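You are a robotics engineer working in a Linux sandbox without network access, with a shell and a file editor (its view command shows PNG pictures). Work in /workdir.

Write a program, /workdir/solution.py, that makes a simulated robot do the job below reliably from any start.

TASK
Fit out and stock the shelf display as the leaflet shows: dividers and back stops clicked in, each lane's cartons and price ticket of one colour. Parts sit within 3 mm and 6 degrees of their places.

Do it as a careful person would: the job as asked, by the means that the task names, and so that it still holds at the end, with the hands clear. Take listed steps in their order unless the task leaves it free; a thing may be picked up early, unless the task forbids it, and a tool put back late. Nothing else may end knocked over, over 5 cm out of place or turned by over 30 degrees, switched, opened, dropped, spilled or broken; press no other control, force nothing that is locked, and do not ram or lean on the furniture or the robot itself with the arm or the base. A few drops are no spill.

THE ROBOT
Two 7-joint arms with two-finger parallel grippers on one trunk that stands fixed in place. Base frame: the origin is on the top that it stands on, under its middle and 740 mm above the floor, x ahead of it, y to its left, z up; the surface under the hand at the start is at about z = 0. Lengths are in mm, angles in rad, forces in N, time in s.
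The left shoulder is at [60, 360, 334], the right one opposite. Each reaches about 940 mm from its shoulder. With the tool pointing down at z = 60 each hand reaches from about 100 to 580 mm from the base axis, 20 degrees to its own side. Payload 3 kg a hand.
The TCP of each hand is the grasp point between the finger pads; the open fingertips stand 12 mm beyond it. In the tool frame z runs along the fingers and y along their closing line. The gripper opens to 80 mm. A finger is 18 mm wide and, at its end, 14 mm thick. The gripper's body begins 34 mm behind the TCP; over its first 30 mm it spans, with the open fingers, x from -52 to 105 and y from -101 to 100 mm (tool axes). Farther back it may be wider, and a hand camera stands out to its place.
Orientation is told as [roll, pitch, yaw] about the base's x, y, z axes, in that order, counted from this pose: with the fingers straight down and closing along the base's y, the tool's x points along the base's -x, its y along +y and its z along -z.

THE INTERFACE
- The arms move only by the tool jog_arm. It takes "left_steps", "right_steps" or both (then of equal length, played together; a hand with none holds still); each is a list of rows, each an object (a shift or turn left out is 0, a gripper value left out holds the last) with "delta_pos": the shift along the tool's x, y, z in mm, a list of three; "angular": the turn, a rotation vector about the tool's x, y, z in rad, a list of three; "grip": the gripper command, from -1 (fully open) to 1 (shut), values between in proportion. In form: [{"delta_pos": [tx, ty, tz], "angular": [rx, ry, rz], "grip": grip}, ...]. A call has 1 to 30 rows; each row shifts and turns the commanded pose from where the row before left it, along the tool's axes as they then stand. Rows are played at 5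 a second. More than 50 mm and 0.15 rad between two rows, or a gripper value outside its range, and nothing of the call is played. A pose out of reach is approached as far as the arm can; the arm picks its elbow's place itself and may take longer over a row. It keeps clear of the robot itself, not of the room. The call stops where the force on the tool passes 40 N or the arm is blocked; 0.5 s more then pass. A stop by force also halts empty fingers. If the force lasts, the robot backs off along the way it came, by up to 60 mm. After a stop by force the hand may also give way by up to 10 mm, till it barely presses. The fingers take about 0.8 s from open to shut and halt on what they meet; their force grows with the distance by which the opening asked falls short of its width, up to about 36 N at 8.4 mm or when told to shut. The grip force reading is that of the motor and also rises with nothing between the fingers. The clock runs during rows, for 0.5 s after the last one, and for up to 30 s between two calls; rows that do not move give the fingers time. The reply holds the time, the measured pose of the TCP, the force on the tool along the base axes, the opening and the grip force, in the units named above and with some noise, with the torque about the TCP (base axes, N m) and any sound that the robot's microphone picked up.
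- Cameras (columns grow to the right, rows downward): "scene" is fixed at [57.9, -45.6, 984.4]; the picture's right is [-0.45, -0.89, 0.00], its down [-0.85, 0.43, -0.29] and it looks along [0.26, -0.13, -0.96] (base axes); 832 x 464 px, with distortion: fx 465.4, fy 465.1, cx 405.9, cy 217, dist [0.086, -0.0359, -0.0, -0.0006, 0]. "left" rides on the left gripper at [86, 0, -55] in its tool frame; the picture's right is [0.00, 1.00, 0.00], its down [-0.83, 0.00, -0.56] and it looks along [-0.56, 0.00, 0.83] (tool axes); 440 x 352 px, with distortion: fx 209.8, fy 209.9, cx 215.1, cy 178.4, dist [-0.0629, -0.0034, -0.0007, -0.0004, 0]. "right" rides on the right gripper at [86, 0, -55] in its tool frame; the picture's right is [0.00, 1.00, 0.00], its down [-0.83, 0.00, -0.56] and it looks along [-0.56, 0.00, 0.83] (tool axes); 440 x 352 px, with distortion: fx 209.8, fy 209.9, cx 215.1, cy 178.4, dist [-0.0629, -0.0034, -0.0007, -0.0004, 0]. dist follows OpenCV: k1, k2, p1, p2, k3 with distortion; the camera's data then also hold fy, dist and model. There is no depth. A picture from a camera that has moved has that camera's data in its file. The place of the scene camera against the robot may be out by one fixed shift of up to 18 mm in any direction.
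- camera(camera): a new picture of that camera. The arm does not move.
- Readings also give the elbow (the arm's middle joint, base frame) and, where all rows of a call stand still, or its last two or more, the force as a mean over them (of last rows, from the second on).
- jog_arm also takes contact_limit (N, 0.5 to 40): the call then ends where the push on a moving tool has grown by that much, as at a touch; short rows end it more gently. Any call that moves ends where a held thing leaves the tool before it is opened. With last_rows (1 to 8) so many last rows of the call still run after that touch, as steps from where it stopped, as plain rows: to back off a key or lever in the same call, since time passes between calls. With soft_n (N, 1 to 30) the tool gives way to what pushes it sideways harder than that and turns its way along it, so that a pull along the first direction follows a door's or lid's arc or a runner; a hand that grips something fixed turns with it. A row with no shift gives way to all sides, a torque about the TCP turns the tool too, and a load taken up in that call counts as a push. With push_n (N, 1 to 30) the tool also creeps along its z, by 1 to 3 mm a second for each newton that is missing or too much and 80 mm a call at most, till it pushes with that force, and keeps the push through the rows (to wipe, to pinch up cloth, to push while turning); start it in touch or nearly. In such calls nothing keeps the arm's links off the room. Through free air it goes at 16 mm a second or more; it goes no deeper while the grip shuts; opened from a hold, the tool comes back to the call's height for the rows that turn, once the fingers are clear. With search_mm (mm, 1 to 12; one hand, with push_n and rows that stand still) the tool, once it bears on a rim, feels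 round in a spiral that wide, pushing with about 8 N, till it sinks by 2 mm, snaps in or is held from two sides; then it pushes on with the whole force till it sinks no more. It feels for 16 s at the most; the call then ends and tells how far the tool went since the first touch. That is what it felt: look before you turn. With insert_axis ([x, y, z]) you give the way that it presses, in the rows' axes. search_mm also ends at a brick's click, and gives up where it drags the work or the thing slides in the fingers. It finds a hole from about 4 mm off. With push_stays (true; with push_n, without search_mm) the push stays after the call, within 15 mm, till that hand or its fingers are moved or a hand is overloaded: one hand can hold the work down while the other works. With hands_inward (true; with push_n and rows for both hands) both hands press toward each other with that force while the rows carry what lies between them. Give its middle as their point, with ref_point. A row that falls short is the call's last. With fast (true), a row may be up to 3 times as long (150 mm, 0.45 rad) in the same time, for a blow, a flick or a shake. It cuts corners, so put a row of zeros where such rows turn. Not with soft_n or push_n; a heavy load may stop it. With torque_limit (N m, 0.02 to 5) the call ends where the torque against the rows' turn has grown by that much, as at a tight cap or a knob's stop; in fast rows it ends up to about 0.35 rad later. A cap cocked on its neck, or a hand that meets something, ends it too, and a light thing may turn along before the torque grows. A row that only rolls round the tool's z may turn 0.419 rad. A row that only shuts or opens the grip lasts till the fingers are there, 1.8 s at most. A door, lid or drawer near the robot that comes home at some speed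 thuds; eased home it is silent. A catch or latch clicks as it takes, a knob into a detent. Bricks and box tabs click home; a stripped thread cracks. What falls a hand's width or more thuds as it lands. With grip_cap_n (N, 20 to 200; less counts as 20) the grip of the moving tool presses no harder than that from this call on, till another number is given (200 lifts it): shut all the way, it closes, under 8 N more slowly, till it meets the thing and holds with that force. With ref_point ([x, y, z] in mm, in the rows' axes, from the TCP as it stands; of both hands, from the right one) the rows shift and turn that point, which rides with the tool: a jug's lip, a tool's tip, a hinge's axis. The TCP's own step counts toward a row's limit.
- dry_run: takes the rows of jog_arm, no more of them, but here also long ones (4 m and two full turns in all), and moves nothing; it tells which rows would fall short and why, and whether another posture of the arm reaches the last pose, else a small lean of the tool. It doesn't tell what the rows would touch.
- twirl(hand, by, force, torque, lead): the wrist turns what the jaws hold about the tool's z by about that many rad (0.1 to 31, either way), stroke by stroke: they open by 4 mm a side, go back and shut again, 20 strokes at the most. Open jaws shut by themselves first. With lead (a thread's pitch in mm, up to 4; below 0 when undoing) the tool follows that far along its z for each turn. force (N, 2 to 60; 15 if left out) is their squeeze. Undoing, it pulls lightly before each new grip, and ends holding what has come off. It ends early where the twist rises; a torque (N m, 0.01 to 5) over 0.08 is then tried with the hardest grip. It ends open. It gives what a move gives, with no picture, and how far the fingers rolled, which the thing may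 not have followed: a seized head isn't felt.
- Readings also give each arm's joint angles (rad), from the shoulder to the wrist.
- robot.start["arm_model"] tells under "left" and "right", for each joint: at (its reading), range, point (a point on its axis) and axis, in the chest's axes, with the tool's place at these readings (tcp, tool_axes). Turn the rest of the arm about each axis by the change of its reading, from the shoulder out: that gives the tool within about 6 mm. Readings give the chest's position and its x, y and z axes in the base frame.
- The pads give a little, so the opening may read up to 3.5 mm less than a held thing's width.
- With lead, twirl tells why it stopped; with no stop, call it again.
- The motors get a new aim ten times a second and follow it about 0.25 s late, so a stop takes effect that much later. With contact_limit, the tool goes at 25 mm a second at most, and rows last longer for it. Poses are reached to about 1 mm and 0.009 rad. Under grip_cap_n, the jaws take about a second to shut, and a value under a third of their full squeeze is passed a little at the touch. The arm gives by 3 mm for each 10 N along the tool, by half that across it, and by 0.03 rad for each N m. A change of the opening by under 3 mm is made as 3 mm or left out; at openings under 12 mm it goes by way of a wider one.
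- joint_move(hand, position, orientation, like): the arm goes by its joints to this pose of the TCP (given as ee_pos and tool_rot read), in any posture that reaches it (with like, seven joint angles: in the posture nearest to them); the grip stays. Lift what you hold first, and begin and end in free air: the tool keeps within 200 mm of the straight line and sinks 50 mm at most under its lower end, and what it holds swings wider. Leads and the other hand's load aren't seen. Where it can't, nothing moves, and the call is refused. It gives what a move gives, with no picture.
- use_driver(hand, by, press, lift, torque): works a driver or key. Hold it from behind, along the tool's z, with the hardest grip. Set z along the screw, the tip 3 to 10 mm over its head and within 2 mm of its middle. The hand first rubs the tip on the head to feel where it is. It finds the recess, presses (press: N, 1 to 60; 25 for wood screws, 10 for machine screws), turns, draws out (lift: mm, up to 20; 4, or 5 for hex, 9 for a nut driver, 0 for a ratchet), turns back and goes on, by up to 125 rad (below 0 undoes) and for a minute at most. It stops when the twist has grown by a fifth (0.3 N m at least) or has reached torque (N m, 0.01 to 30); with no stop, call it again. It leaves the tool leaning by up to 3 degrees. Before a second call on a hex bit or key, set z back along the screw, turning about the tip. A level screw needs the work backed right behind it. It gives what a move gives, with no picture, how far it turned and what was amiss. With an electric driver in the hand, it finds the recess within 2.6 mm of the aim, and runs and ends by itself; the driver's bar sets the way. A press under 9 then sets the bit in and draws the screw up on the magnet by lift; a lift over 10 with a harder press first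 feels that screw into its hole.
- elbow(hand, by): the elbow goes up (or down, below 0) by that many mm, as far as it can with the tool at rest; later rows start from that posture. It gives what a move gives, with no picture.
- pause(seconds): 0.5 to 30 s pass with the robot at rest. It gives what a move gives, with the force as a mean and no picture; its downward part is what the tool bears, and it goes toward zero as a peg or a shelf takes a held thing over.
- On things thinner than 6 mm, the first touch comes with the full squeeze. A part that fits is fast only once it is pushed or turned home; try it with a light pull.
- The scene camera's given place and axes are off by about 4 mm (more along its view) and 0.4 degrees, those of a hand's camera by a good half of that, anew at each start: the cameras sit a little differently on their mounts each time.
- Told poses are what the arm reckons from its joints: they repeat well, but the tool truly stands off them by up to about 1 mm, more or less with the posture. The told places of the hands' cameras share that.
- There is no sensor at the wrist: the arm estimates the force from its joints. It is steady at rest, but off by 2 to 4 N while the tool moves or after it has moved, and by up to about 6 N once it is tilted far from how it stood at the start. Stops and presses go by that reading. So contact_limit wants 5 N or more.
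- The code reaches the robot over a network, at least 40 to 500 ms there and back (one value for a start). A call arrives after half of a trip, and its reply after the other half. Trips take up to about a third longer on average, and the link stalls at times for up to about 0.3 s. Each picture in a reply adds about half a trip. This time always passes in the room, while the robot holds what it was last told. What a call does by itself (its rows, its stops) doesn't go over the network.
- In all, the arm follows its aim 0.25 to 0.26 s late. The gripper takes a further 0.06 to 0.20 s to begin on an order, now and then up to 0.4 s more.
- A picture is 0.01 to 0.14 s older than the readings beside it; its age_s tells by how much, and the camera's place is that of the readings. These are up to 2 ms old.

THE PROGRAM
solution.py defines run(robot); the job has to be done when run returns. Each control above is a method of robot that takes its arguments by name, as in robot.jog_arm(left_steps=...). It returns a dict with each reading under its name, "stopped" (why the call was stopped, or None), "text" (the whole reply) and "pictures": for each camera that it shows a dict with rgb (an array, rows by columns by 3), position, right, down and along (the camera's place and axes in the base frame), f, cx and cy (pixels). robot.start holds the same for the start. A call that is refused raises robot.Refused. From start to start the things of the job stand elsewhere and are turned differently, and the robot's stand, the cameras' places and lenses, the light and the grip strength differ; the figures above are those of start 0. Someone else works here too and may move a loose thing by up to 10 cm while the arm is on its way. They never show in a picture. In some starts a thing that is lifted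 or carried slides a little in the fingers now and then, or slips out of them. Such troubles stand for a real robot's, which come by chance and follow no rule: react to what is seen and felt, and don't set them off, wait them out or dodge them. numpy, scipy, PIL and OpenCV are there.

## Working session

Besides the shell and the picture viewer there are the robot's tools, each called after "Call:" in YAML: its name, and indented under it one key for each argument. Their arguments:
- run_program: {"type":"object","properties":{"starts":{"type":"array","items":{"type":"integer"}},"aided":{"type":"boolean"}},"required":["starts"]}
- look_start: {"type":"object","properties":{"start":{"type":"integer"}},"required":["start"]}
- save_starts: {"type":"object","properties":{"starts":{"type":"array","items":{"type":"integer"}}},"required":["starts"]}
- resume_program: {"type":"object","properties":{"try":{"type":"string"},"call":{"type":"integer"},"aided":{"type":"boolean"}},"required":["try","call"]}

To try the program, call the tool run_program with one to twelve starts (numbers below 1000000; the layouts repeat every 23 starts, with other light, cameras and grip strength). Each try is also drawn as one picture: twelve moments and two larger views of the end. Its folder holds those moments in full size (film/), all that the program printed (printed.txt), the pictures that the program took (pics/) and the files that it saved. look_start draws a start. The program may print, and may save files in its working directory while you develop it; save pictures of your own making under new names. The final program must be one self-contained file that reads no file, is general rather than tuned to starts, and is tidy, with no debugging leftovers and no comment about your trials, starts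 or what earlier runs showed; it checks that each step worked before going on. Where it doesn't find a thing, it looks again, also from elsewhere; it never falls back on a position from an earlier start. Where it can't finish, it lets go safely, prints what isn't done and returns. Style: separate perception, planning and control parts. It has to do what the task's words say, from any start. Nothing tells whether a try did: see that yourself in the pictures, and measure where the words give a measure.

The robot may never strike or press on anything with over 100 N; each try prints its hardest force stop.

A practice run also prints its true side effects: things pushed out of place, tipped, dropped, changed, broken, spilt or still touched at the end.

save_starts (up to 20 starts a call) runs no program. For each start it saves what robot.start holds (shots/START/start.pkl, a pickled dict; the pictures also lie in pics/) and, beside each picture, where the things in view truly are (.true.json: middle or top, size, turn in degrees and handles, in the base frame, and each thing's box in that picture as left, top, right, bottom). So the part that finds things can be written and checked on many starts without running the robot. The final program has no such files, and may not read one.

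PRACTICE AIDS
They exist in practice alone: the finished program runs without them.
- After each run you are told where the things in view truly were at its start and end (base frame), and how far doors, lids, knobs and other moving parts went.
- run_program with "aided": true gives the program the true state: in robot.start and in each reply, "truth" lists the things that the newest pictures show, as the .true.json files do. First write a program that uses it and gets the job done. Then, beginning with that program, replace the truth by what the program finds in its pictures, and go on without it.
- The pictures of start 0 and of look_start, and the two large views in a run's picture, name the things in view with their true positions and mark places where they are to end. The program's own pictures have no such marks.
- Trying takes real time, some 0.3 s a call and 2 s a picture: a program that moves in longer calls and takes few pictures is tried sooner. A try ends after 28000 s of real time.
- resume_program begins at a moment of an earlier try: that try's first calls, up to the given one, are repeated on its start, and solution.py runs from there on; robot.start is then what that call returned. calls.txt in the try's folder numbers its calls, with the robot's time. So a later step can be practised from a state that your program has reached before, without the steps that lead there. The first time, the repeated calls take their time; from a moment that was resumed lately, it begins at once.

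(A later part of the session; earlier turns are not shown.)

Call:
run_program:
  starts: [6,11,13,14,16,18,19,21,22]
  aided: true

```text
start 6: the program ran to its end; ended at 40 s after 24 calls; force stops 0; side effects: none; picture: runs/020_start6/film.png
truly, at the start (base frame, mm): display base middle [305.0, -140.0, 14.0], turned -90.0 degrees; front fence middle [266.0, -314.0, 27.0], turned -87.0 degrees; price ticket middle [222.0, -391.0, 23.0], turned -87.0 degrees; descaler carton middle [551.0, -402.0, 40.0], turned -69.0 degrees; front fence middle [270.0, -389.0, 27.0], turned -87.0 degrees; price ticket middle [225.0, -466.0, 23.0], turned -87.0 degrees; drain cleaner carton middle [460.0, -273.0, 40.0], turned -88.0 degrees; drain cleaner carton middle [453.0, -591.0, 40.0], turned 147.0 degrees; front fence middle [273.0, -463.0, 27.0], turned -87.0 degrees; price ticket middle [218.0, -316.0, 23.0], turned -87.0 degrees; cistern block carton middle [465.0, -366.0, 40.0], turned -108.0 degrees; cistern block carton middle [461.0, -148.0, 40.0], turned 168.0 degrees; display header middle [390.0, 154.0, 71.0], turned -92.0 degrees; lane divider middle [238.0, 229.0, 33.0], turned -92.0 degrees; lane divider middle [236.0, 183.0, 33.0], turned -92.0 degrees; lane divider middle [234.0, 137.0, 33.0], turned -92.0 degrees
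truly, at the end (base frame, mm): display base middle [305.0, -140.0, 14.0], turned -90.0 degrees; front fence middle [266.0, -314.0, 27.0], turned -87.0 degrees; price ticket middle [222.0, -391.0, 23.0], turned -87.0 degrees; descaler carton middle [78.0, -534.0, 40.0], turned -145.0 degrees; descaler carton middle [551.0, -402.0, 40.0], turned -69.0 degrees; front fence middle [270.0, -389.0, 27.0], turned -87.0 degrees; price ticket middle [225.0, -466.0, 23.0], turned -87.0 degrees; drain cleaner carton middle [460.0, -273.0, 40.0], turned -88.0 degrees; drain cleaner carton middle [453.0, -591.0, 40.0], turned 147.0 degrees; front fence middle [273.0, -463.0, 27.0], turned -87.0 degrees; price ticket middle [218.0, -316.0, 23.0], turned -87.0 degrees; cistern block carton middle [465.0, -366.0, 40.0], turned -108.0 degrees; cistern block carton middle [461.0, -148.0, 40.0], turned 168.0 degrees; display header middle [390.0, 154.0, 71.0], turned -92.0 degrees; lane divider middle [238.0, 229.0, 33.0], turned -92.0 degrees; lane divider middle [236.0, 183.0, 33.0], turned -92.0 degrees
744.0 -692.0 []
real 128 cpu 25 sim 40 calls 24 pics 10

start 11: the program ran to its end; ended at 37 s after 24 calls; force stops 0; side effects: none; picture: runs/020_start11/film.png
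truly, at the start (base frame, mm): display base middle [305.0, -140.0, 14.0], turned -90.0 degrees; front fence middle [277.0, -322.0, 27.0], turned -91.0 degrees; price ticket middle [228.0, -396.0, 23.0], turned -91.0 degrees; descaler carton middle [612.0, -508.0, 40.0], turned 17.0 degrees; descaler carton middle [467.0, -395.0, 40.0], turned -76.0 degrees; front fence middle [276.0, -397.0, 27.0], turned -91.0 degrees; price ticket middle [227.0, -471.0, 23.0], turned -91.0 degrees; drain cleaner carton middle [464.0, -75.0, 40.0], turned 23.0 degrees; drain cleaner carton middle [411.0, -586.0, 40.0], turned -124.0 degrees; front fence middle [275.0, -472.0, 27.0], turned -91.0 degrees; price ticket middle [229.0, -321.0, 23.0], turned -91.0 degrees; cistern block carton middle [405.0, -402.0, 40.0], turned -90.0 degrees; cistern block carton middle [474.0, -253.0, 40.0], turned -115.0 degrees; display header middle [323.0, 175.0, 71.0], turned -71.0 degrees; lane divider middle [154.0, 191.0, 33.0], turned -71.0 degrees; lane divider middle [168.0, 147.0, 33.0], turned -71.0 degrees
truly, at the end (base frame, mm): display base middle [305.0, -140.0, 14.0], turned -90.0 degrees; front fence middle [277.0, -322.0, 27.0], turned -91.0 degrees; price ticket middle [228.0, -396.0, 23.0], turned -91.0 degrees; descaler carton middle [612.0, -508.0, 40.0], turned 17.0 degrees; descaler carton middle [467.0, -395.0, 40.0], turned -76.0 degrees; front fence middle [276.0, -397.0, 27.0], turned -91.0 degrees; price ticket middle [227.0, -471.0, 23.0], turned -91.0 degrees; drain cleaner carton middle [464.0, -75.0, 40.0], turned 23.0 degrees; drain cleaner carton middle [411.0, -586.0, 40.0], turned -124.0 degrees; front fence middle [275.0, -472.0, 27.0], turned -91.0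 degrees; price ticket middle [229.0, -321.0, 23.0], turned -91.0 degrees; cistern block carton middle [405.0, -402.0, 40.0], turned -90.0 degrees; cistern block carton middle [474.0, -253.0, 40.0], turned -115.0 degrees; display header middle [323.0, 175.0, 71.0], turned -71.0 degrees; lane divider middle [154.0, 191.0, 33.0], turned -71.0 degrees; lane divider middle [168.0, 147.0, 33.0], turned -71.0 degrees
740.0 -692.0 []
real 122 cpu 24 sim 37 calls 24 pics 10

start 13: the program ran to its end; ended at 45 s after 24 calls; force stops 0; side effects: none; picture: runs/020_start13/film.png
truly, at the start (base frame, mm): display base middle [246.0, -144.0, 14.0], turned 168.0 degrees; front fence middle [254.0, -340.0, 27.0], turned -87.0 degrees; price ticket middle [210.0, -418.0, 23.0], turned -87.0 degrees; descaler carton middle [313.0, -586.0, 40.0], turned 123.0 degrees; descaler carton middle [593.0, -335.0, 40.0], turned -75.0 degrees; front fence middle [258.0, -415.0, 27.0], turned -87.0 degrees; price ticket middle [214.0, -493.0, 23.0], turned -87.0 degrees; drain cleaner carton middle [459.0, -229.0, 40.0], turned -52.0 degrees; drain cleaner carton middle [438.0, -500.0, 40.0], turned -24.0 degrees; front fence middle [262.0, -490.0, 27.0], turned -87.0 degrees; price ticket middle [206.0, -343.0, 23.0], turned -87.0 degrees; cistern block carton middle [505.0, -397.0, 40.0], turned -56.0 degrees; cistern block carton middle [468.0, -128.0, 40.0], turned 132.0 degrees; display header middle [363.0, 103.0, 71.0], turned -110.0 degrees; lane divider middle [242.0, 222.0, 33.0], turned -110.0 degrees; lane divider middle [226.0, 179.0, 33.0], turned -110.0 degrees
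truly, at the end (base frame, mm): display base middle [246.0, -144.0, 14.0], turned 168.0 degrees; front fence middle [254.0, -340.0, 27.0], turned -87.0 degrees; price ticket middle [210.0, -418.0, 23.0], turned -87.0 degrees; descaler carton middle [313.0, -586.0, 40.0], turned 123.0 degrees; descaler carton middle [593.0, -335.0, 40.0], turned -75.0 degrees; front fence middle [258.0, -415.0, 27.0], turned -87.0 degrees; drain cleaner carton middle [459.0, -229.0, 40.0], turned -52.0 degrees; drain cleaner carton middle [438.0, -500.0, 40.0], turned -24.0 degrees; front fence middle [262.0, -490.0, 27.0], turned -87.0 degrees; price ticket middle [206.0, -343.0, 23.0], turned -87.0 degrees; cistern block carton middle [505.0, -397.0, 40.0], turned -56.0 degrees; cistern block carton middle [468.0, -128.0, 40.0], turned 132.0 degrees; display header middle [363.0, 103.0, 71.0], turned -110.0 degrees; lane divider middle [242.0, 222.0, 33.0], turned -110.0 degrees; lane divider middle [226.0, 179.0, 33.0], turned -110.0 degrees; lane divider middle [210.0, 136.0, 33.0], turned -110.0 degrees
744.0 -692.0 []
real 127 cpu 27 sim 44 calls 24 pics 10

start 14: the program ran to its end; ended at 37 s after 24 calls; force stops 0; side effects: none; picture: runs/020_start14/film.png
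truly, at the start (base frame, mm): display base middle [248.0, -21.0, 14.0], turned 10.0 degrees; front fence middle [269.0, -220.0, 27.0], turned -91.0 degrees; price ticket middle [219.0, -294.0, 23.0], turned -91.0 degrees; descaler carton middle [388.0, -491.0, 40.0], turned 118.0 degrees; descaler carton middle [507.0, -308.0, 40.0], turned -78.0 degrees; front fence middle [267.0, -295.0, 27.0], turned -91.0 degrees; price ticket middle [217.0, -369.0, 23.0], turned -91.0 degrees; drain cleaner carton middle [417.0, 59.0, 40.0], turned -76.0 degrees; drain cleaner carton middle [522.0, -395.0, 40.0], turned -56.0 degrees; front fence middle [265.0, -370.0, 27.0], turned -91.0 degrees; price ticket middle [221.0, -219.0, 23.0], turned -91.0 degrees; cistern block carton middle [411.0, -278.0, 40.0], turned -118.0 degrees; cistern block carton middle [490.0, -219.0, 40.0], turned -84.0 degrees; display header middle [407.0, 286.0, 71.0], turned -74.0 degrees; lane divider middle [239.0, 311.0, 33.0], turned -74.0 degrees; lane divider middle [252.0, 266.0, 33.0], turned -74.0 degrees
truly, at the end (base frame, mm): display base middle [248.0, -21.0, 14.0], turned 10.0 degrees; front fence middle [269.0, -220.0, 27.0], turned -91.0 degrees; price ticket middle [219.0, -294.0, 23.0], turned -91.0 degrees; descaler carton middle [388.0, -491.0, 40.0], turned 118.0 degrees; descaler carton middle [507.0, -308.0, 40.0], turned -78.0 degrees; front fence middle [267.0, -295.0, 27.0], turned -91.0 degrees; price ticket middle [217.0, -369.0, 23.0], turned -91.0 degrees; drain cleaner carton middle [417.0, 59.0, 40.0], turned -76.0 degrees; drain cleaner carton middle [522.0, -395.0, 40.0], turned -56.0 degrees; front fence middle [265.0, -370.0, 27.0], turned -91.0 degrees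; price ticket middle [221.0, -219.0, 23.0], turned -91.0 degrees; cistern block carton middle [411.0, -278.0, 40.0], turned -118.0 degrees; cistern block carton middle [490.0, -219.0, 40.0], turned -84.0 degrees; display header middle [407.0, 286.0, 71.0], turned -74.0 degrees; lane divider middle [239.0, 311.0, 33.0], turned -74.0 degrees; lane divider middle [252.0, 266.0, 33.0], turned -74.0 degrees
740.0 -592.0 []
real 121 cpu 23 sim 37 calls 24 pics 10

start 16: the program ran to its end; ended at 37 s after 23 calls; force stops 0; side effects: none; picture: runs/020_start16/film.png
truly, at the start (base frame, mm): display base middle [209.0, -35.0, 14.0], turned 163.0 degrees; front fence middle [248.0, -238.0, 27.0], turned -97.0 degrees; price ticket middle [192.0, -306.0, 23.0], turned -97.0 degrees; descaler carton middle [251.0, -488.0, 40.0], turned -155.0 degrees; descaler carton middle [554.0, -292.0, 40.0], turned -106.0 degrees; front fence middle [239.0, -312.0, 27.0], turned -97.0 degrees; price ticket middle [183.0, -381.0, 23.0], turned -97.0 degrees; drain cleaner carton middle [408.0, 0.0, 40.0], turned 122.0 degrees; drain cleaner carton middle [406.0, -398.0, 40.0], turned 11.0 degrees; front fence middle [230.0, -386.0, 27.0], turned -97.0 degrees; price ticket middle [201.0, -232.0, 23.0], turned -97.0 degrees; cistern block carton middle [421.0, -281.0, 40.0], turned 29.0 degrees; cistern block carton middle [404.0, -159.0, 40.0], turned -27.0 degrees; display header middle [399.0, 257.0, 71.0], turned -80.0 degrees; lane divider middle [234.0, 298.0, 33.0], turned -80.0 degrees; lane divider middle [242.0, 253.0, 33.0], turned -80.0 degrees
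truly, at the end (base frame, mm): display base middle [209.0, -35.0, 14.0], turned 163.0 degrees; front fence middle [248.0, -238.0, 27.0], turned -97.0 degrees; price ticket middle [192.0, -306.0, 23.0], turned -97.0 degrees; descaler carton middle [251.0, -488.0, 40.0], turned -155.0 degrees; descaler carton middle [554.0, -292.0, 40.0], turned -106.0 degrees; front fence middle [239.0, -312.0, 27.0], turned -97.0 degrees; price ticket middle [183.0, -381.0, 23.0], turned -97.0 degrees; drain cleaner carton middle [408.0, 0.0, 40.0], turned 122.0 degrees; drain cleaner carton middle [406.0, -398.0, 40.0], turned 11.0 degrees; price ticket middle [201.0, -232.0, 23.0], turned -97.0 degrees; cistern block carton middle [421.0, -281.0, 40.0], turned 29.0 degrees; cistern block carton middle [404.0, -159.0, 40.0], turned -27.0 degrees; display header middle [399.0, 257.0, 71.0], turned -80.0 degrees; lane divider middle [234.0, 298.0, 33.0], turned -80.0 degrees; lane divider middle [242.0, 253.0, 33.0], turned -80.0 degrees; lane divider middle [250.0, 207.0, 33.0], turned -80.0 degrees
744.0 -592.0 []
real 118 cpu 24 sim 37 calls 23 pics 10

start 18: the program ran to its end; ended at 35 s after 23 calls; force stops 0; side effects: none; picture: runs/020_start18/film.png
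truly, at the start (base frame, mm): display base middle [242.0, -75.0, 14.0], turned 90.0 degrees; front fence middle [254.0, -245.0, 27.0], turned -95.0 degrees; price ticket middle [200.0, -316.0, 23.0], turned -95.0 degrees; descaler carton middle [227.0, -540.0, 40.0], turned -77.0 degrees; descaler carton middle [402.0, -241.0, 40.0], turned -63.0 degrees; front fence middle [248.0, -320.0, 27.0], turned -95.0 degrees; price ticket middle [194.0, -390.0, 23.0], turned -95.0 degrees; drain cleaner carton middle [418.0, -104.0, 40.0], turned -109.0 degrees; drain cleaner carton middle [333.0, -523.0, 40.0], turned 14.0 degrees; front fence middle [242.0, -394.0, 27.0], turned -95.0 degrees; price ticket middle [206.0, -241.0, 23.0], turned -95.0 degrees; cistern block carton middle [401.0, -344.0, 40.0], turned 20.0 degrees; cistern block carton middle [467.0, -224.0, 40.0], turned -106.0 degrees; display header middle [454.0, 169.0, 71.0], turned -96.0 degrees; lane divider middle [308.0, 255.0, 33.0], turned -96.0 degrees; lane divider middle [303.0, 209.0, 33.0], turned -96.0 degrees
truly, at the end (base frame, mm): display base middle [242.0, -75.0, 14.0], turned 90.0 degrees; front fence middle [254.0, -245.0, 27.0], turned -95.0 degrees; price ticket middle [200.0, -316.0, 23.0], turned -95.0 degrees; descaler carton middle [227.0, -540.0, 40.0], turned -77.0 degrees; descaler carton middle [402.0, -241.0, 40.0], turned -63.0 degrees; front fence middle [248.0, -320.0, 27.0], turned -95.0 degrees; price ticket middle [194.0, -390.0, 23.0], turned -95.0 degrees; drain cleaner carton middle [418.0, -104.0, 40.0], turned -109.0 degrees; drain cleaner carton middle [333.0, -523.0, 40.0], turned 14.0 degrees; front fence middle [242.0, -394.0, 27.0], turned -95.0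 degrees; price ticket middle [206.0, -241.0, 23.0], turned -95.0 degrees; cistern block carton middle [401.0, -344.0, 40.0], turned 20.0 degrees; cistern block carton middle [467.0, -224.0, 40.0], turned -106.0 degrees; display header middle [454.0, 169.0, 71.0], turned -96.0 degrees; lane divider middle [308.0, 255.0, 33.0], turned -96.0 degrees; lane divider middle [303.0, 209.0, 33.0], turned -96.0 degrees
740.0 -640.0 []
real 120 cpu 24 sim 35 calls 23 pics 10

start 19: the program ran to its end; ended at 37 s after 26 calls; force stops 0; side effects: none; picture: runs/020_start19/film.png
truly, at the start (base frame, mm): display base middle [305.0, -140.0, 14.0], turned -90.0 degrees; front fence middle [263.0, -327.0, 27.0], turned -90.0 degrees; price ticket middle [215.0, -402.0, 23.0], turned -90.0 degrees; descaler carton middle [100.0, -503.0, 40.0], turned -55.0 degrees; descaler carton middle [475.0, -331.0, 40.0], turned -62.0 degrees; front fence middle [263.0, -402.0, 27.0], turned -90.0 degrees; price ticket middle [215.0, -477.0, 23.0], turned -90.0 degrees; drain cleaner carton middle [129.0, -194.0, 40.0], turned -40.0 degrees; drain cleaner carton middle [458.0, -490.0, 40.0], turned -72.0 degrees; front fence middle [263.0, -477.0, 27.0], turned -90.0 degrees; price ticket middle [215.0, -327.0, 23.0], turned -90.0 degrees; cistern block carton middle [414.0, -342.0, 40.0], turned -90.0 degrees; cistern block carton middle [455.0, -114.0, 40.0], turned -22.0 degrees; display header middle [324.0, 100.0, 71.0], turned -109.0 degrees; lane divider middle [200.0, 215.0, 33.0], turned -109.0 degrees; lane divider middle [185.0, 172.0, 33.0], turned -109.0 degrees
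truly, at the end (base frame, mm): display base middle [305.0, -140.0, 14.0], turned -90.0 degrees; front fence middle [263.0, -327.0, 27.0], turned -90.0 degrees; price ticket middle [215.0, -402.0, 23.0], turned -90.0 degrees; descaler carton middle [100.0, -503.0, 40.0], turned -55.0 degrees; descaler carton middle [475.0, -331.0, 40.0], turned -62.0 degrees; front fence middle [263.0, -402.0, 27.0], turned -90.0 degrees; drain cleaner carton middle [129.0, -194.0, 40.0], turned -40.0 degrees; drain cleaner carton middle [458.0, -490.0, 40.0], turned -72.0 degrees; front fence middle [263.0, -477.0, 27.0], turned -90.0 degrees; price ticket middle [215.0, -327.0, 23.0], turned -90.0 degrees; cistern block carton middle [414.0, -342.0, 40.0], turned -90.0 degrees; cistern block carton middle [455.0, -114.0, 40.0], turned -22.0 degrees; display header middle [324.0, 100.0, 71.0], turned -109.0 degrees; lane divider middle [200.0, 215.0, 33.0], turned -109.0 degrees; lane divider middle [185.0, 172.0, 33.0], turned -109.0 degrees; lane divider middle [170.0, 128.0, 33.0], turned -109.0 degrees
744.0 -696.0 []
real 122 cpu 25 sim 37 calls 26 pics 10

start 21: the program ran to its end; ended at 38 s after 25 calls; force stops 0; side effects: none; picture: runs/020_start21/film.png
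truly, at the start (base frame, mm): display base middle [349.0, -158.0, 14.0], turned -93.0 degrees; front fence middle [263.0, -327.0, 27.0], turned -90.0 degrees; price ticket middle [215.0, -402.0, 23.0], turned -90.0 degrees; descaler carton middle [345.0, -570.0, 40.0], turned 169.0 degrees; descaler carton middle [480.0, -418.0, 40.0], turned -110.0 degrees; front fence middle [263.0, -402.0, 27.0], turned -90.0 degrees; price ticket middle [215.0, -477.0, 23.0], turned -90.0 degrees; drain cleaner carton middle [402.0, -325.0, 40.0], turned -87.0 degrees; drain cleaner carton middle [519.0, -506.0, 40.0], turned -55.0 degrees; front fence middle [263.0, -477.0, 27.0], turned -90.0 degrees; price ticket middle [215.0, -327.0, 23.0], turned -90.0 degrees; cistern block carton middle [406.0, -427.0, 40.0], turned -82.0 degrees; cistern block carton middle [505.0, -322.0, 40.0], turned -86.0 degrees; display header middle [324.0, 168.0, 71.0], turned -69.0 degrees; lane divider middle [154.0, 176.0, 33.0], turned -69.0 degrees; lane divider middle [171.0, 133.0, 33.0], turned -69.0 degrees
truly, at the end (base frame, mm): display base middle [349.0, -158.0, 14.0], turned -93.0 degrees; front fence middle [263.0, -327.0, 27.0], turned -90.0 degrees; price ticket middle [215.0, -402.0, 23.0], turned -90.0 degrees; descaler carton middle [345.0, -570.0, 40.0], turned 169.0 degrees; descaler carton middle [480.0, -418.0, 40.0], turned -110.0 degrees; front fence middle [263.0, -402.0, 27.0], turned -90.0 degrees; price ticket middle [215.0, -477.0, 23.0], turned -90.0 degrees; drain cleaner carton middle [402.0, -325.0, 40.0], turned -87.0 degrees; drain cleaner carton middle [519.0, -506.0, 40.0], turned -55.0 degrees; front fence middle [263.0, -477.0, 27.0], turned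 -90.0 degrees; price ticket middle [215.0, -327.0, 23.0], turned -90.0 degrees; cistern block carton middle [406.0, -427.0, 40.0], turned -82.0 degrees; cistern block carton middle [505.0, -322.0, 40.0], turned -86.0 degrees; display header middle [324.0, 168.0, 71.0], turned -69.0 degrees; lane divider middle [154.0, 176.0, 33.0], turned -69.0 degrees; lane divider middle [171.0, 133.0, 33.0], turned -69.0 degrees
744.0 -692.0 []
real 123 cpu 24 sim 38 calls 25 pics 10

start 22: the program ran to its end; ended at 39 s after 25 calls; force stops 0; side effects: none; picture: runs/020_start22/film.png
truly, at the start (base frame, mm): display base middle [305.0, -40.0, 14.0], turned -90.0 degrees; front fence middle [217.0, -211.0, 27.0], turned -90.0 degrees; price ticket middle [169.0, -286.0, 23.0], turned -90.0 degrees; descaler carton middle [560.0, -306.0, 40.0], turned -90.0 degrees; descaler carton middle [369.0, -204.0, 40.0], turned -78.0 degrees; front fence middle [217.0, -286.0, 27.0], turned -90.0 degrees; price ticket middle [168.0, -361.0, 23.0], turned -90.0 degrees; drain cleaner carton middle [161.0, 7.0, 40.0], turned 122.0 degrees; drain cleaner carton middle [470.0, -411.0, 40.0], turned 166.0 degrees; front fence middle [216.0, -361.0, 27.0], turned -90.0 degrees; price ticket middle [169.0, -211.0, 23.0], turned -90.0 degrees; cistern block carton middle [400.0, -342.0, 40.0], turned -110.0 degrees; cistern block carton middle [492.0, -236.0, 40.0], turned -93.0 degrees; display header middle [384.0, 254.0, 71.0], turned -85.0 degrees; lane divider middle [223.0, 309.0, 33.0], turned -85.0 degrees; lane divider middle [227.0, 263.0, 33.0], turned -85.0 degrees
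truly, at the end (base frame, mm): display base middle [305.0, -40.0, 14.0], turned -90.0 degrees; front fence middle [217.0, -211.0, 27.0], turned -90.0 degrees; price ticket middle [169.0, -286.0, 23.0], turned -90.0 degrees; descaler carton middle [560.0, -306.0, 40.0], turned -90.0 degrees; descaler carton middle [369.0, -204.0, 40.0], turned -78.0 degrees; front fence middle [217.0, -286.0, 27.0], turned -90.0 degrees; price ticket middle [168.0, -361.0, 23.0], turned -90.0 degrees; drain cleaner carton middle [161.0, 7.0, 40.0], turned 122.0 degrees; drain cleaner carton middle [470.0, -411.0, 40.0], turned 166.0 degrees; front fence middle [216.0, -361.0, 27.0], turned -90.0 degrees; price ticket middle [169.0, -211.0, 23.0], turned -90.0 degrees; cistern block carton middle [400.0, -342.0, 40.0], turned -110.0 degrees; cistern block carton middle [492.0, -236.0, 40.0], turned -93.0 degrees; display header middle [384.0, 254.0, 71.0], turned -85.0 degrees; lane divider middle [223.0, 309.0, 33.0], turned -85.0 degrees; lane divider middle [227.0, 263.0, 33.0], turned -85.0 degrees
refused 2 joint_move it found no way there; nothing moved [ 0.  -0.9  0.   2.   0.   1.2  0. ]
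746.4220643027426 -592.0 []
real 121 cpu 23 sim 39 calls 24 pics 10
```

```bash
cd /workdir; for n in 6 11 13 14 16 18 19 21 22; do cp runs/020_start$n/lay.pkl dev/lay/$n.pkl; done
cat > /tmp/m.py <<'E'
exec(open('/workdir/dev/load.py').read()+open('/workdir/dev/map.py').read())
for k,ns in enumerate((range(12),range(12,23))):
    save([topmap(layout(n),n,sc=.36) for n in ns],4,f'/tmp/v{k}.png')
for n in range(23):
    W=layout(n)
    print(n,W.lanes,P(W.base)[[0,1,3]],'tray',P(W.tray)[[0,1,3]],[ (P(p.pose)) for p in W.parts if p.kind is STOP and p.pose[2,2]<.9])
E
python3 /tmp/m.py
```

```text
0 ('blue', 'orange', 'green') [ 255.6 -172.4 -176.1] tray [ 261.3 -402.   -90.1] [array([ 295.9, -550.2,   17. ,  172.7,   90. ])]
1 ('blue', 'orange', 'green') [ 350.2 -153.5  178.4] tray [ 226.6 -438.1 -101.4] [array([ 255.8, -437.8,   25. ,   84.3,   90. ])]
2 ('blue', 'orange', 'green') [ 305.  -139.5  -90. ] tray [ 253.2 -383.7  -92.4] [array([ 313.4, -274.4,   25. ,   11.9,   90. ])]
3 ('blue', 'orange', 'green') [327.6 -41.7 -19.5] tray [ 224.2 -304.3  -86.9] []
4 ('blue', 'orange', 'green') [ 357.9 -343.2   13. ] tray [ 177.  -605.8 -103. ] []
5 ('blue', 'orange', 'green') [ 218.7 -159.9   87.1] tray [ 229.1 -432.9  -91.1] [array([ 306.3, -548.9,   25. , -140.7,   90. ])]
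6 ('blue', 'orange', 'green') [ 306.  -140.5  -90.1] tray [ 270.6 -388.1  -87.6] []
7 ('blue', 'orange', 'green') [ 304.7 -139.2  -90. ] tray [ 249.3 -406.2  -88.9] [array([ 295.5, -315.9,   17. , -173.1,   90. ]), array([ 181. , -569.9,   17. ,   97.5,   90. ])]
8 ('blue', 'orange', 'green') [ 305.4 -240.   -90. ] tray [ 216.5 -513.5  -86. ] [array([ 298.8, -616.8,   25. , -119.5,   90. ])]
9 ('blue', 'orange', 'green') [ 304.  -339.7  -90. ] tray [ 171.5 -604.1  -76.6] [array([ 253. , -689.6,   25. , -156.3,   90. ])]
10 ('blue', 'orange', 'green') [ 334.9 -243.3    3.5] tray [ 255.2 -498.6  -90.1] [array([ 340.8, -388.2,   25. ,  -67.7,   90. ])]
11 ('blue', 'orange', 'green') [ 305.1 -140.5  -90.1] tray [ 275.7 -396.8  -91.1] []
12 ('blue', 'orange', 'green') [367.5 -45.3  77.8] tray [ 260.2 -302.2  -90.2] [array([ 281.3, -382.7,   25. ,  102.9,   90. ])]
13 ('blue', 'orange', 'green') [ 245.4 -145.1  168.2] tray [ 258.7 -415.3  -86.4] [array([ 286.2, -409.7,   25. ,  103.9,   90. ])]
14 ('blue', 'orange', 'green') [248.  -21.    9.8] tray [ 266.9 -294.7  -91.3] []
15 ('blue', 'orange', 'green') [ 304.7 -340.4  -89.9] tray [ 191.1 -622.6  -93.6] []
16 ('blue', 'orange', 'green') [208.4 -35.8 162.8] tray [ 239.8 -311.8  -96.5] [array([ 326.1, -252.4,   25. , -142.9,   90. ])]
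17 ('blue', 'orange', 'green') [ 295.5 -322.6  -11.5] tray [ 188.4 -586.5 -106.3] []
18 ('blue', 'orange', 'green') [241.3 -75.2  89.6] tray [ 247.3 -319.1  -94.6] []
19 ('blue', 'orange', 'green') [ 304.2 -140.8  -90.1] tray [ 263.2 -402.1  -89.9] [array([ 338.8, -270.9,   25. ,  -28.3,   90. ])]
20 ('blue', 'orange', 'green') [ 284.2 -404.9  179.1] tray [ 169.1 -656.7 -116.8] []
21 ('blue', 'orange', 'green') [ 350.9 -157.5  -93.2] tray [ 262.4 -400.7  -90.8] []
22 ('blue', 'orange', 'green') [305.7 -39.7 -90. ] tray [ 217.7 -285.8  -90.5] []
```

View /tmp/v0.png

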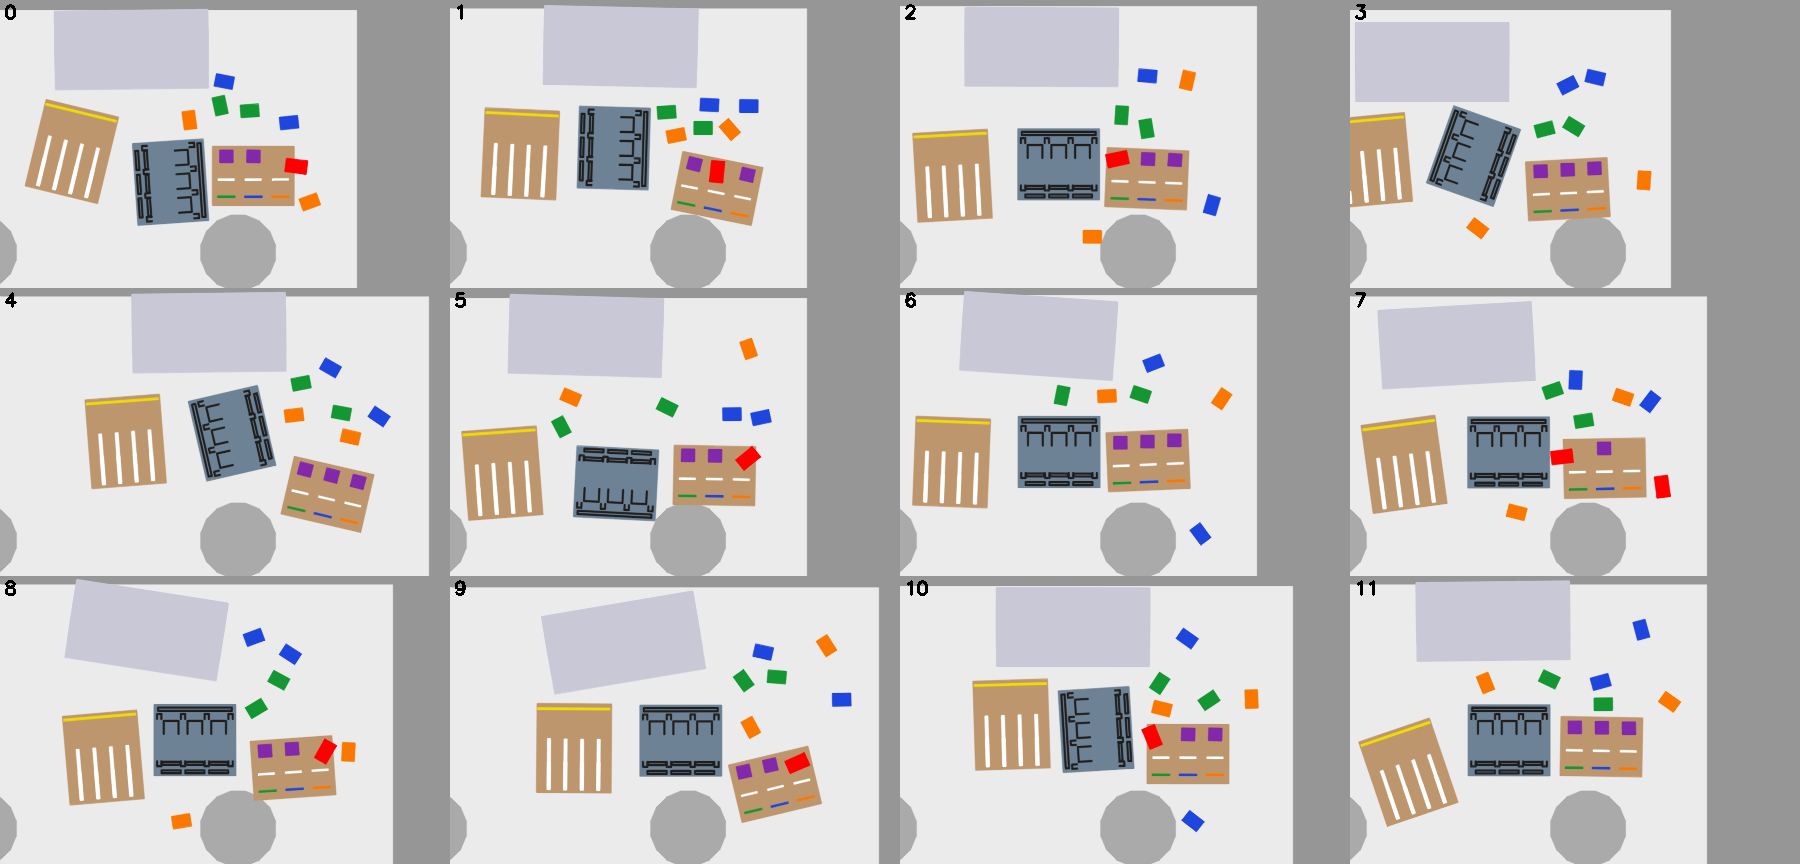

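View /tmp/v1.png

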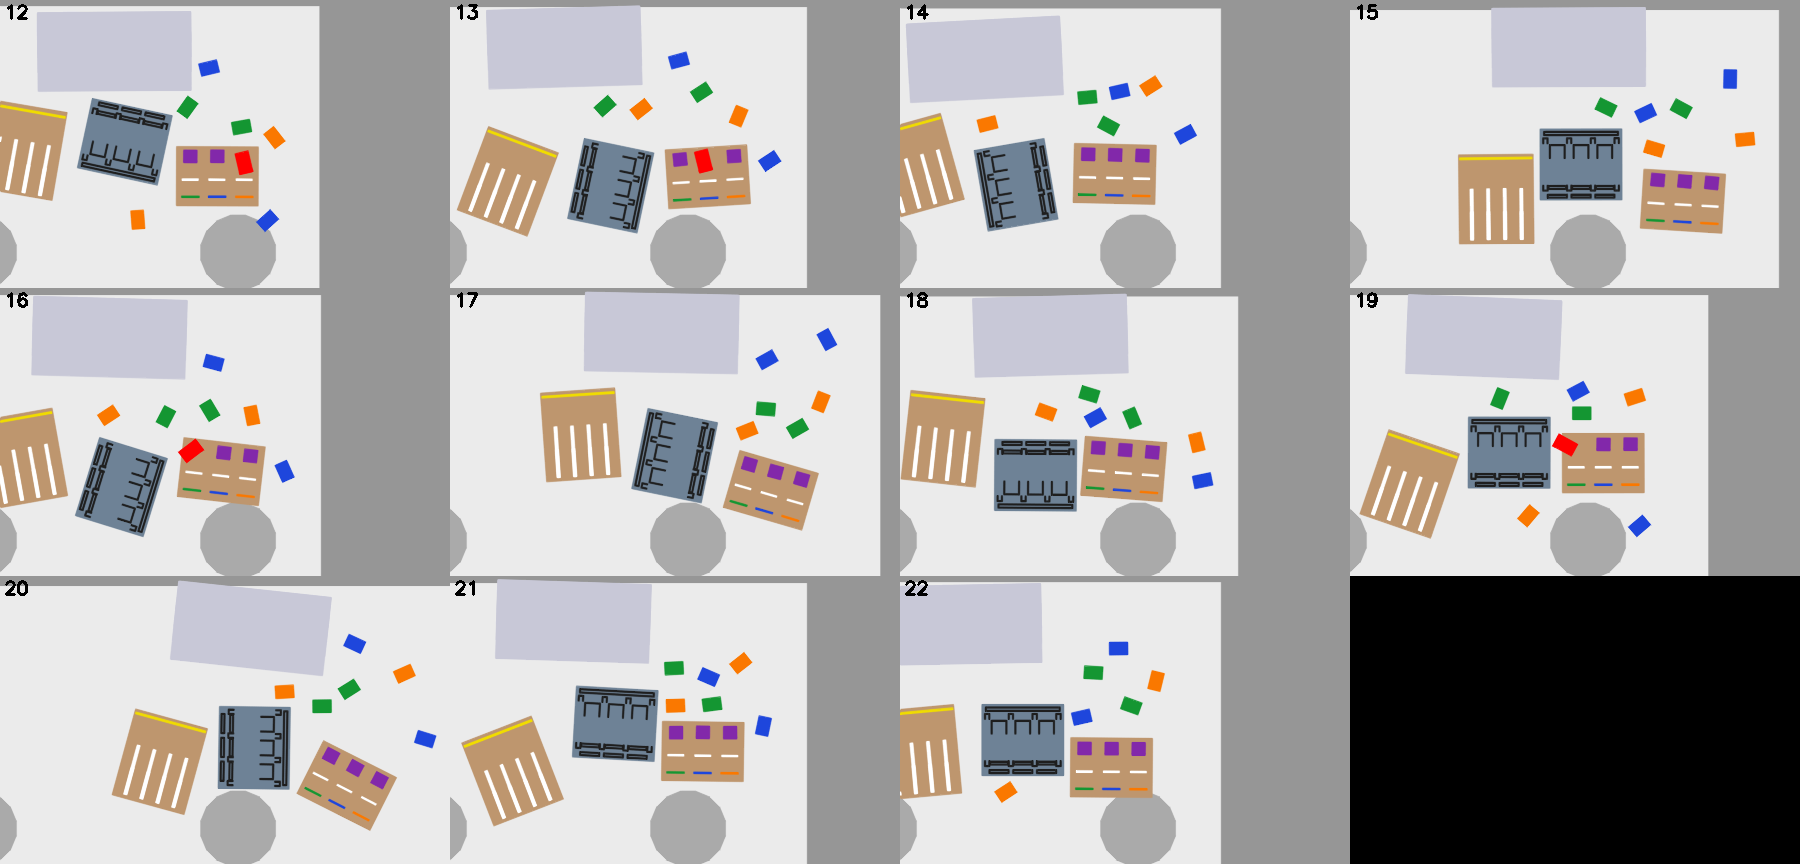

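```bash
cd /workdir; cat > /tmp/m.py <<'E'
exec(open('/workdir/dev/load.py').read())
out=[]
for n in (14,21):
    g,V=viewsof((20,n),ncal=2); W=layout(n)
    for p in [p for p in W.parts if p.kind is CARTON][::2]+[p for p in W.parts if p.kind is TICKET][:2]+[p for p in W.parts if p.kind is HEADER]:
        for side in (-1,1):
            best=None
            for v in V:
                m=p.middle()
                if not v.shows(m[None],border=15)[0]: continue
                d=v.eye-m; s=side*(d@p.pose[:3,1])/np.linalg.norm(d)**2
                if best is None or s>best[0]: best=(s,v)
            v=best[1]; px=v.pixels(p.boxes().corners()[0]); c=px.mean(0); r=np.abs(px-c).max()*1.15
            im=cv2.getRectSubPix(v.rgb,(int(2*r),int(2*r)),tuple(map(float,c))); im=cv2.resize(im,(200,200),interpolation=cv2.INTER_CUBIC)[::-1,::-1].copy()
            cv2.putText(im,f'{p.kind.name} {side}',(2,14),0,.5,(255,255,0),1); out.append(im)
save(out,6)
E
python3 /tmp/m.py; python3 -c "
import json
for f in ('start0/pics/000_scene.json',): print(json.load(open(f)).keys())
d=json.load(open('shots/0/pics/000_scene.true.json')); print(type(d)); print(json.dumps(d)[:1500])"
```

```text
dict_keys(['position', 'right', 'down', 'along', 'f', 'cx', 'cy', 'fy', 'dist', 'model', 'age_s'])
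<class 'dict'>
{"time_s": 0.0, "things": [{"name": "display base", "centre": [256.0, -172.0, 14.0], "size": [226.0, 196.0, 27.0], "yaw": -176.0, "tilt": 0, "foot_top_z": [0.0, 27.0], "box": [355, 181, 487, 314]}, {"name": "front fence", "centre": [263.0, -327.0, 27.0], "size": [44.0, 3.0, 38.0], "yaw": -90.0, "tilt": 0, "foot_top_z": [8.0, 46.0], "box": [472, 201, 494, 216]}, {"name": "price ticket", "centre": [215.0, -402.0, 23.0], "size": [48.0, 3.0, 30.0], "yaw": -90.0, "tilt": 0, "foot_top_z": [8.0, 38.0], "box": [513, 206, 536, 220]}, {"name": "descaler carton", "centre": [422.0, -501.0, 40.0], "size": [50.0, 34.0, 80.0], "yaw": 96.0, "tilt": 0, "foot_top_z": [0.0, 80.0], "box": [501, 94, 536, 134]}, {"name": "descaler carton", "centre": [535.0, -321.0, 40.0], "size": [50.0, 34.0, 80.0], "yaw": -102.0, "tilt": 0, "foot_top_z": [0.0, 80.0], "box": [411, 88, 437, 124]}, {"name": "front fence", "centre": [263.0, -402.0, 27.0], "size": [44.0, 3.0, 38.0], "yaw": -90.0, "tilt": 0, "foot_top_z": [8.0, 46.0], "box": [502, 186, 524, 202]}, {"name": "price ticket", "centre": [215.0, -477.0, 23.0], "size": [48.0, 3.0, 30.0], "yaw": -90.0, "tilt": 0, "foot_top_z": [8.0, 38.0], "box": [542, 191, 566, 206]}, {"name": "drain cleaner carton", "centre": [428.0, -224.0, 40.0], "size": [50.0, 34.0, 80.0], "yaw": 7.0, "tilt": 0, "foot_top_z": [0.0, 80.0], "box": [393, 142, 420, 181]}, {"name": "drain cleaner carton", "centre": [201.0, -559.0, 40.0], "size": [50.0, 34.0, 80.0], "yaw": -70.0, "tilt": 0, "fo
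```

View /tmp/v.png

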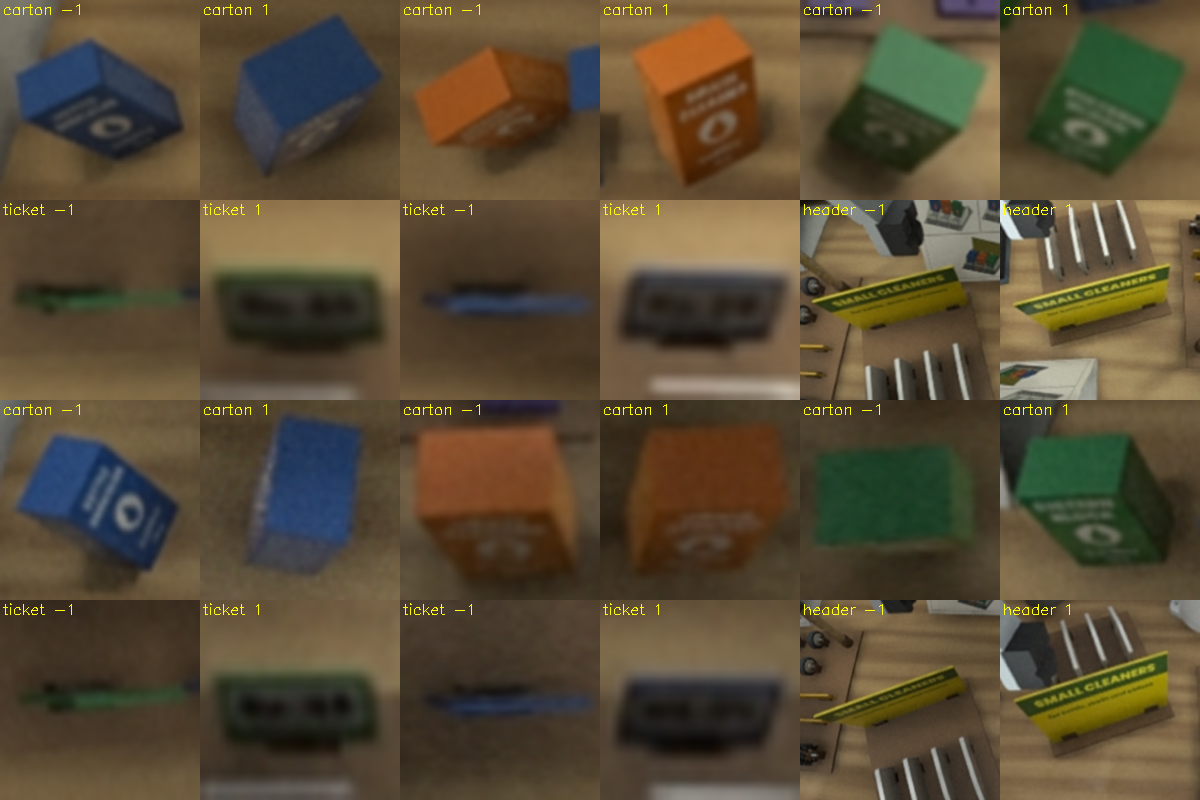

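```bash
cd /workdir; python3 - <<'E'
s=open('src/g_grasps.py').read()
a=s.index("    STOP: (pinches(Y, 4"); b=s.index("    FENCE: (pinches")
s=s[:a]+'''    STOP: (pinches(Y, 4, (0, -15, 42), both_ways(0, 15, 30, 45))
           + pinches(X, 36, (0, -4, 3), both_ways(0, 20), toward=-Y)
           + pinches(X, 36, (0, 4, 3), both_ways(0, 20, 35), 0.3, toward=-Y)
           + pinches(X, 36, (0, 9, 3), both_ways(0, 15), 0.8, toward=-Y)
           + pinches(X, 36, (0, -9.3, 7.7), [45], 2.0, toward=-Y)
           + pinches(X, 36, (0, -2, 9), (-10, -30, -50), toward=Y)
           + [grasp for side in (-1, 1) for grasp in pinches(Z, 6, (6 * side, 7, 3), [0], toward=-side * X)]),
'''+s[b:]
a=s.index("    TICKET: (pinches(X, 48"); b=s.index("    HEADER: pinches")
s=s[:a]+'''    TICKET: (pinches(X, 48, (0, 0, 16), both_ways(0, 7, 14, 22, 30, 40)) + pinches(X, 48, (0, 0, 20), both_ways(48, 55), 0.3)
             + pinches(X, 48, (0, 0, 22), both_ways(0, 4), 0.6) + pinches(Y, 3, (0, 0, 16), both_ways(0, 15, 30))
             + [grasp for y in (-5, 5) for grasp in pinches(X, 48, (0, y, 18), both_ways(0), 0.8)]
             + flat_pinches(X, 48, np.array([0, 0, 7]), Y, both_ways(0))),
'''+s[b:]
open('src/g_grasps.py','w').write(s)
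E
cat > /tmp/m.py <<'E'
exec(open('/workdir/dev/load.py').read())
G=GRASPS[STOP]
for g in G[14:]:
    print(apply(g.tool,(0,0,12)).round(0),g.tool[:3,2].round(2),g.tool[:3,0].round(1),[int(handover_room(g,t)) for t in G[:14]])
E
python3 /tmp/m.py; export OMP_NUM_THREADS=1; (timeout 570 python3 dev/feas.py 0 > /tmp/f0.txt 2>&1 &  timeout 570 python3 dev/feas.py 1 > /tmp/f1.txt 2>&1; wait); sort -n /tmp/f0.txt /tmp/f1.txt
```

```text
[ 0. -4.  3.] [ 0. -1.  0.] [ 0.  0. -1.] [30, 30, 27, 27, 27, 27, 24, 24, 24, 24, 22, 22, 22, 22]
[ 0. -4.  3.] [ 0. -1.  0.] [-0.  0.  1.] [-23, -23, -24, -24, -24, -24, -10, -10, -10, -10, 2, 2, 2, 2]
[ 0. -4.  3.] [ 0.   -0.94  0.34] [ 0.  -0.3 -0.9] [30, 30, 30, 30, 30, 30, 30, 30, 30, 30, 29, 29, 29, 29]
[ 0. -4.  3.] [ 0.   -0.94  0.34] [-0.   0.3  0.9] [4, 4, 1, 1, 1, 1, 2, 2, 2, 2, 6, 6, 6, 6]
[ 0. -4.  3.] [ 0.   -0.94 -0.34] [ 0.   0.3 -0.9] [-4, -4, -7, -7, -7, -7, -7, -7, -7, -7, -10, -10, -10, -10]
[ 0. -4.  3.] [ 0.   -0.94 -0.34] [ 0.  -0.3  0.9] [-39, -39, -27, -27, -27, -27, -9, -9, -9, -9, -10, -10, -10, -10]
[0. 4. 3.] [ 0. -1.  0.] [ 0.  0. -1.] [30, 30, 27, 27, 27, 27, 24, 24, 24, 24, 22, 22, 22, 22]
[0. 4. 3.] [ 0. -1.  0.] [-0.  0.  1.] [-23, -23, -24, -24, -24, -24, -10, -10, -10, -10, 2, 2, 2, 2]
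[0. 4. 3.] [ 0.   -0.94  0.34] [ 0.  -0.3 -0.9] [30, 30, 30, 30, 30, 30, 30, 30, 30, 30, 29, 29, 29, 29]
[0. 4. 3.] [ 0.   -0.94  0.34] [-0.   0.3  0.9] [10, 10, 9, 9, 9, 9, 9, 9, 9, 9, 11, 11, 11, 11]
[0. 4. 3.] [ 0.   -0.94 -0.34] [ 0.   0.3 -0.9] [-1, -1, -4, -4, -4, -4, -4, -4, -4, -4, -7, -7, -7, -7]
[0. 4. 3.] [ 0.   -0.94 -0.34] [ 0.  -0.3  0.9] [-37, -37, -27, -27, -27, -27, -9, -9, -9, -9, -7, -7, -7, -7]
[0. 4. 3.] [ 0.   -0.82 -0.57] [ 0.   0.6 -0.8] [-24, -24, -28, -28, -28, -28, -24, -24, -24, -24, -33, -33, -33, -33]
[0. 4. 3.] [ 0.   -0.82 -0.57] [ 0.  -0.6  0.8] [-45, -45, -27, -27, -27, -27, -24, -24, -24, -24, -33, -33, -33, -33]
[0. 4. 3.] [ 0.   -0.82  0.57] [ 0.  -0.6 -0.8] [30, 30, 30, 30, 30, 30, 30, 30, 30, 30, 30, 30, 30, 30]
[0. 4. 3.] [ 0.   -0.82  0.57] [-0.   0.6  0.8] [30, 30, 30, 30, 30, 30, 30, 30, 30, 30, 30, 30, 30, 30]
[0. 9. 3.] [ 0. -1.  0.] [ 0.  0. -1.] [30, 30, 27, 27, 27, 27, 24, 24, 24, 24, 22, 22, 22, 22]
[0. 9. 3.] [ 0. -1.  0.] [-0.  0.  1.] [-19, -19, -19, -19, -19, -19, -10, -10, -10, -10, 2, 2, 2, 2]
[0. 9. 3.] [ 0.   -0.97  0.26] [ 0.  -0.3 -1. ] [30, 30, 30, 30, 30, 30, 30, 30, 30, 30, 29, 29, 29, 29]
[0. 9. 3.] [ 0.   -0.97  0.26] [-0.   0.3  1. ] [5, 5, 5, 5, 5, 5, 5, 5, 5, 5, 6, 6, 6, 6]
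[0. 9. 3.] [ 0.   -0.97 -0.26] [ 0.   0.3 -1. ] [8, 8, 5, 5, 5, 5, 4, 4, 4, 4, 1, 1, 1, 1]
[0. 9. 3.] [ 0.   -0.97 -0.26] [ 0.  -0.3  1. ] [-30, -30, -27, -27, -27, -27, -10, -10, -10, -10, 1, 1, 1, 1]
[ 0. -9.  8.] [ 0.   -0.71 -0.71] [ 0.   0.7 -0.7] [-46, -46, -47, -47, -47, -47, -55, -55, -55, -55, -60, -60, -60, -60]
[ 0. -9.  8.] [ 0.   -0.71 -0.71] [ 0.  -0.7  0.7] [-45, -45, -47, -47, -47, -47, -55, -55, -55, -55, -60, -60, -60, -60]
[ 0. -2.  9.] [ 0.    0.98 -0.17] [-0.   0.2  1. ] [-33, -33, -27, -27, -27, -27, -9, -9, -9, -9, -2, -2, -2, -2]
[ 0. -2.  9.] [ 0.    0.98 -0.17] [ 0.  -0.2 -1. ] [-1, -1, -4, -4, -4, -4, -4, -4, -4, -4, -4, -4, -4, -4]
[ 0. -2.  9.] [ 0.    0.87 -0.5 ] [-0.   0.5  0.9] [-45, -45, -32, -32, -32, -32, -35, -35, -35, -35, -46, -46, -46, -46]
[ 0. -2.  9.] [ 0.    0.87 -0.5 ] [ 0.  -0.5 -0.9] [-28, -28, -32, -32, -32, -32, -35, -35, -35, -35, -46, -46, -46, -46]
[ 0. -2.  9.] [ 0.    0.64 -0.77] [-0.   0.8  0.6] [-67, -67, -73, -73, -73, -73, -73, -73, -73, -73, -77, -77, -77, -77]
[ 0. -2.  9.] [ 0.    0.64 -0.77] [ 0.  -0.8 -0.6] [-67, -67, -73, -73, -73, -73, -73, -73, -73, -73, -77, -77, -77, -77]
[-6.  7.  3.] [1. 0. 0.] [0. 1. 0.] [-4, -1, 13, 15, -23, -19, -23, -26, 16, 16, 15, 15, -36, -31]
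[-6.  7.  3.] [1. 0. 0.] [ 0. -1.  0.] [-4, -1, 13, 15, -23, -19, -23, -26, 16, 16, 15, 15, -36, -31]
[6. 7. 3.] [-1.  0.  0.] [ 0. -1.  0.] [-1, -4, -19, -23, 15, 13, 16, 16, -26, -23, -31, -36, 15, 15]
[6. 7. 3.] [-1.  0.  0.] [ 0.  1. -0.] [-1, -4, -19, -23, 15, 13, 16, 16, -26, -23, -31, -36, 15, 15]
0 29 d5:l.* B!/lr f6:rF.<15 f7:l
1 32 b13:rlF. f7:l*. f13:rF* f8:rF. t9:r<48+r<7 t11:r<55+r<4
2 28 b7:lr<15 f5:r<30 f7:l c9:lF.<45+l c6:rF.<15 t6:r.F<55 t6:l<22 t23:l<4+rFF<7
3 24 f6:l f10:l<30+l*.<15 c5:l<45 t7:r.F<55 t10:l<55+l<14
4 28 d5:r<45 f5:r.F<30 c5:r.*<15 c5:r<15
5 64 b8:rFF<15 b10:rlF. f7:lF. f10:rFF f12:rF. c6:r<15+l c6:r<15+l T!/lr
6 30 f5:l<30 C!/lr t6:r.F<55 t5:l<22 t14:l<4+l<7
7 46 B!/lr B!r/lr f5:l f5:r<30 f8:l*. t6:r.F<55 t12:r<55+r.*<30 T!/lr
8 79 b6:r.*<30 B!/lr f6:r.F<15 F!r/l c16:l*.<30+r+r<30 c8:r<15+r<15 c7:r.F<15 T!r/ t15:r<55+r.F<22 T!/
9 53 d5:r b6:rl b8:rFF F!r/l f5:r.F<15 F!r/ C!r/l C!r/l T!r/ T!r/ T!r/
10 54 b5:r<15 b11:rlF. f6:r.F<15 f5:r<30 f10:rF. C!r/l t5:r.*<48
11 32 D!/lr f5:l<30 t6:r.F<40 t6:r.*<40 T!/lr
12 26 b7:lr f6:l C!/lr t9:l<22+l<14 t8:l<22+l<14
13 42 b11:rlF* f5:l f6:r<30 f5:r<15 t6:rF.<7 t11:r<55+r<4
14 20 f6:l
15 56 d7:rF.<15 F!r/l f5:r.F<15 F!r/ c6:r+l<15 c6:r<15+l c7:r.F<15 T!r/ T!r/ T!r/
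16 35 b8:lr f6:l F!/lr c7:r<45+l
17 55 b5:r.*<30 f16:r.F<15+l<15 f8:rFF<15 C!r/l c6:r**<60 C!r/ T!r/
18 26 f5:l f12:rF. c8:r<60+l<15 T!lr/lr
19 38 B!/lr f5:l f6:rF.<15 f7:l C!/lr t6:r.F<48 t7:r.*<40 t17:l<4+l<7
20 79 d9:r<30 D!lr/ b7:r*.<30 f8:r.F F!r/l c8:r<15+l<15 c6:r<15+l<15 c8:r<15+l<15 C!r/ t7:r.F<7 T!r/ T!r/
21 41 d11:r*.<15+l<15 f5:r<30 f6:l t5:r.F<40 t5:r<48 t19:l*.<7+rFF<7
22 22 B!/lr f5:l f10:l<15+l*. T!/lr t7:l<30
```

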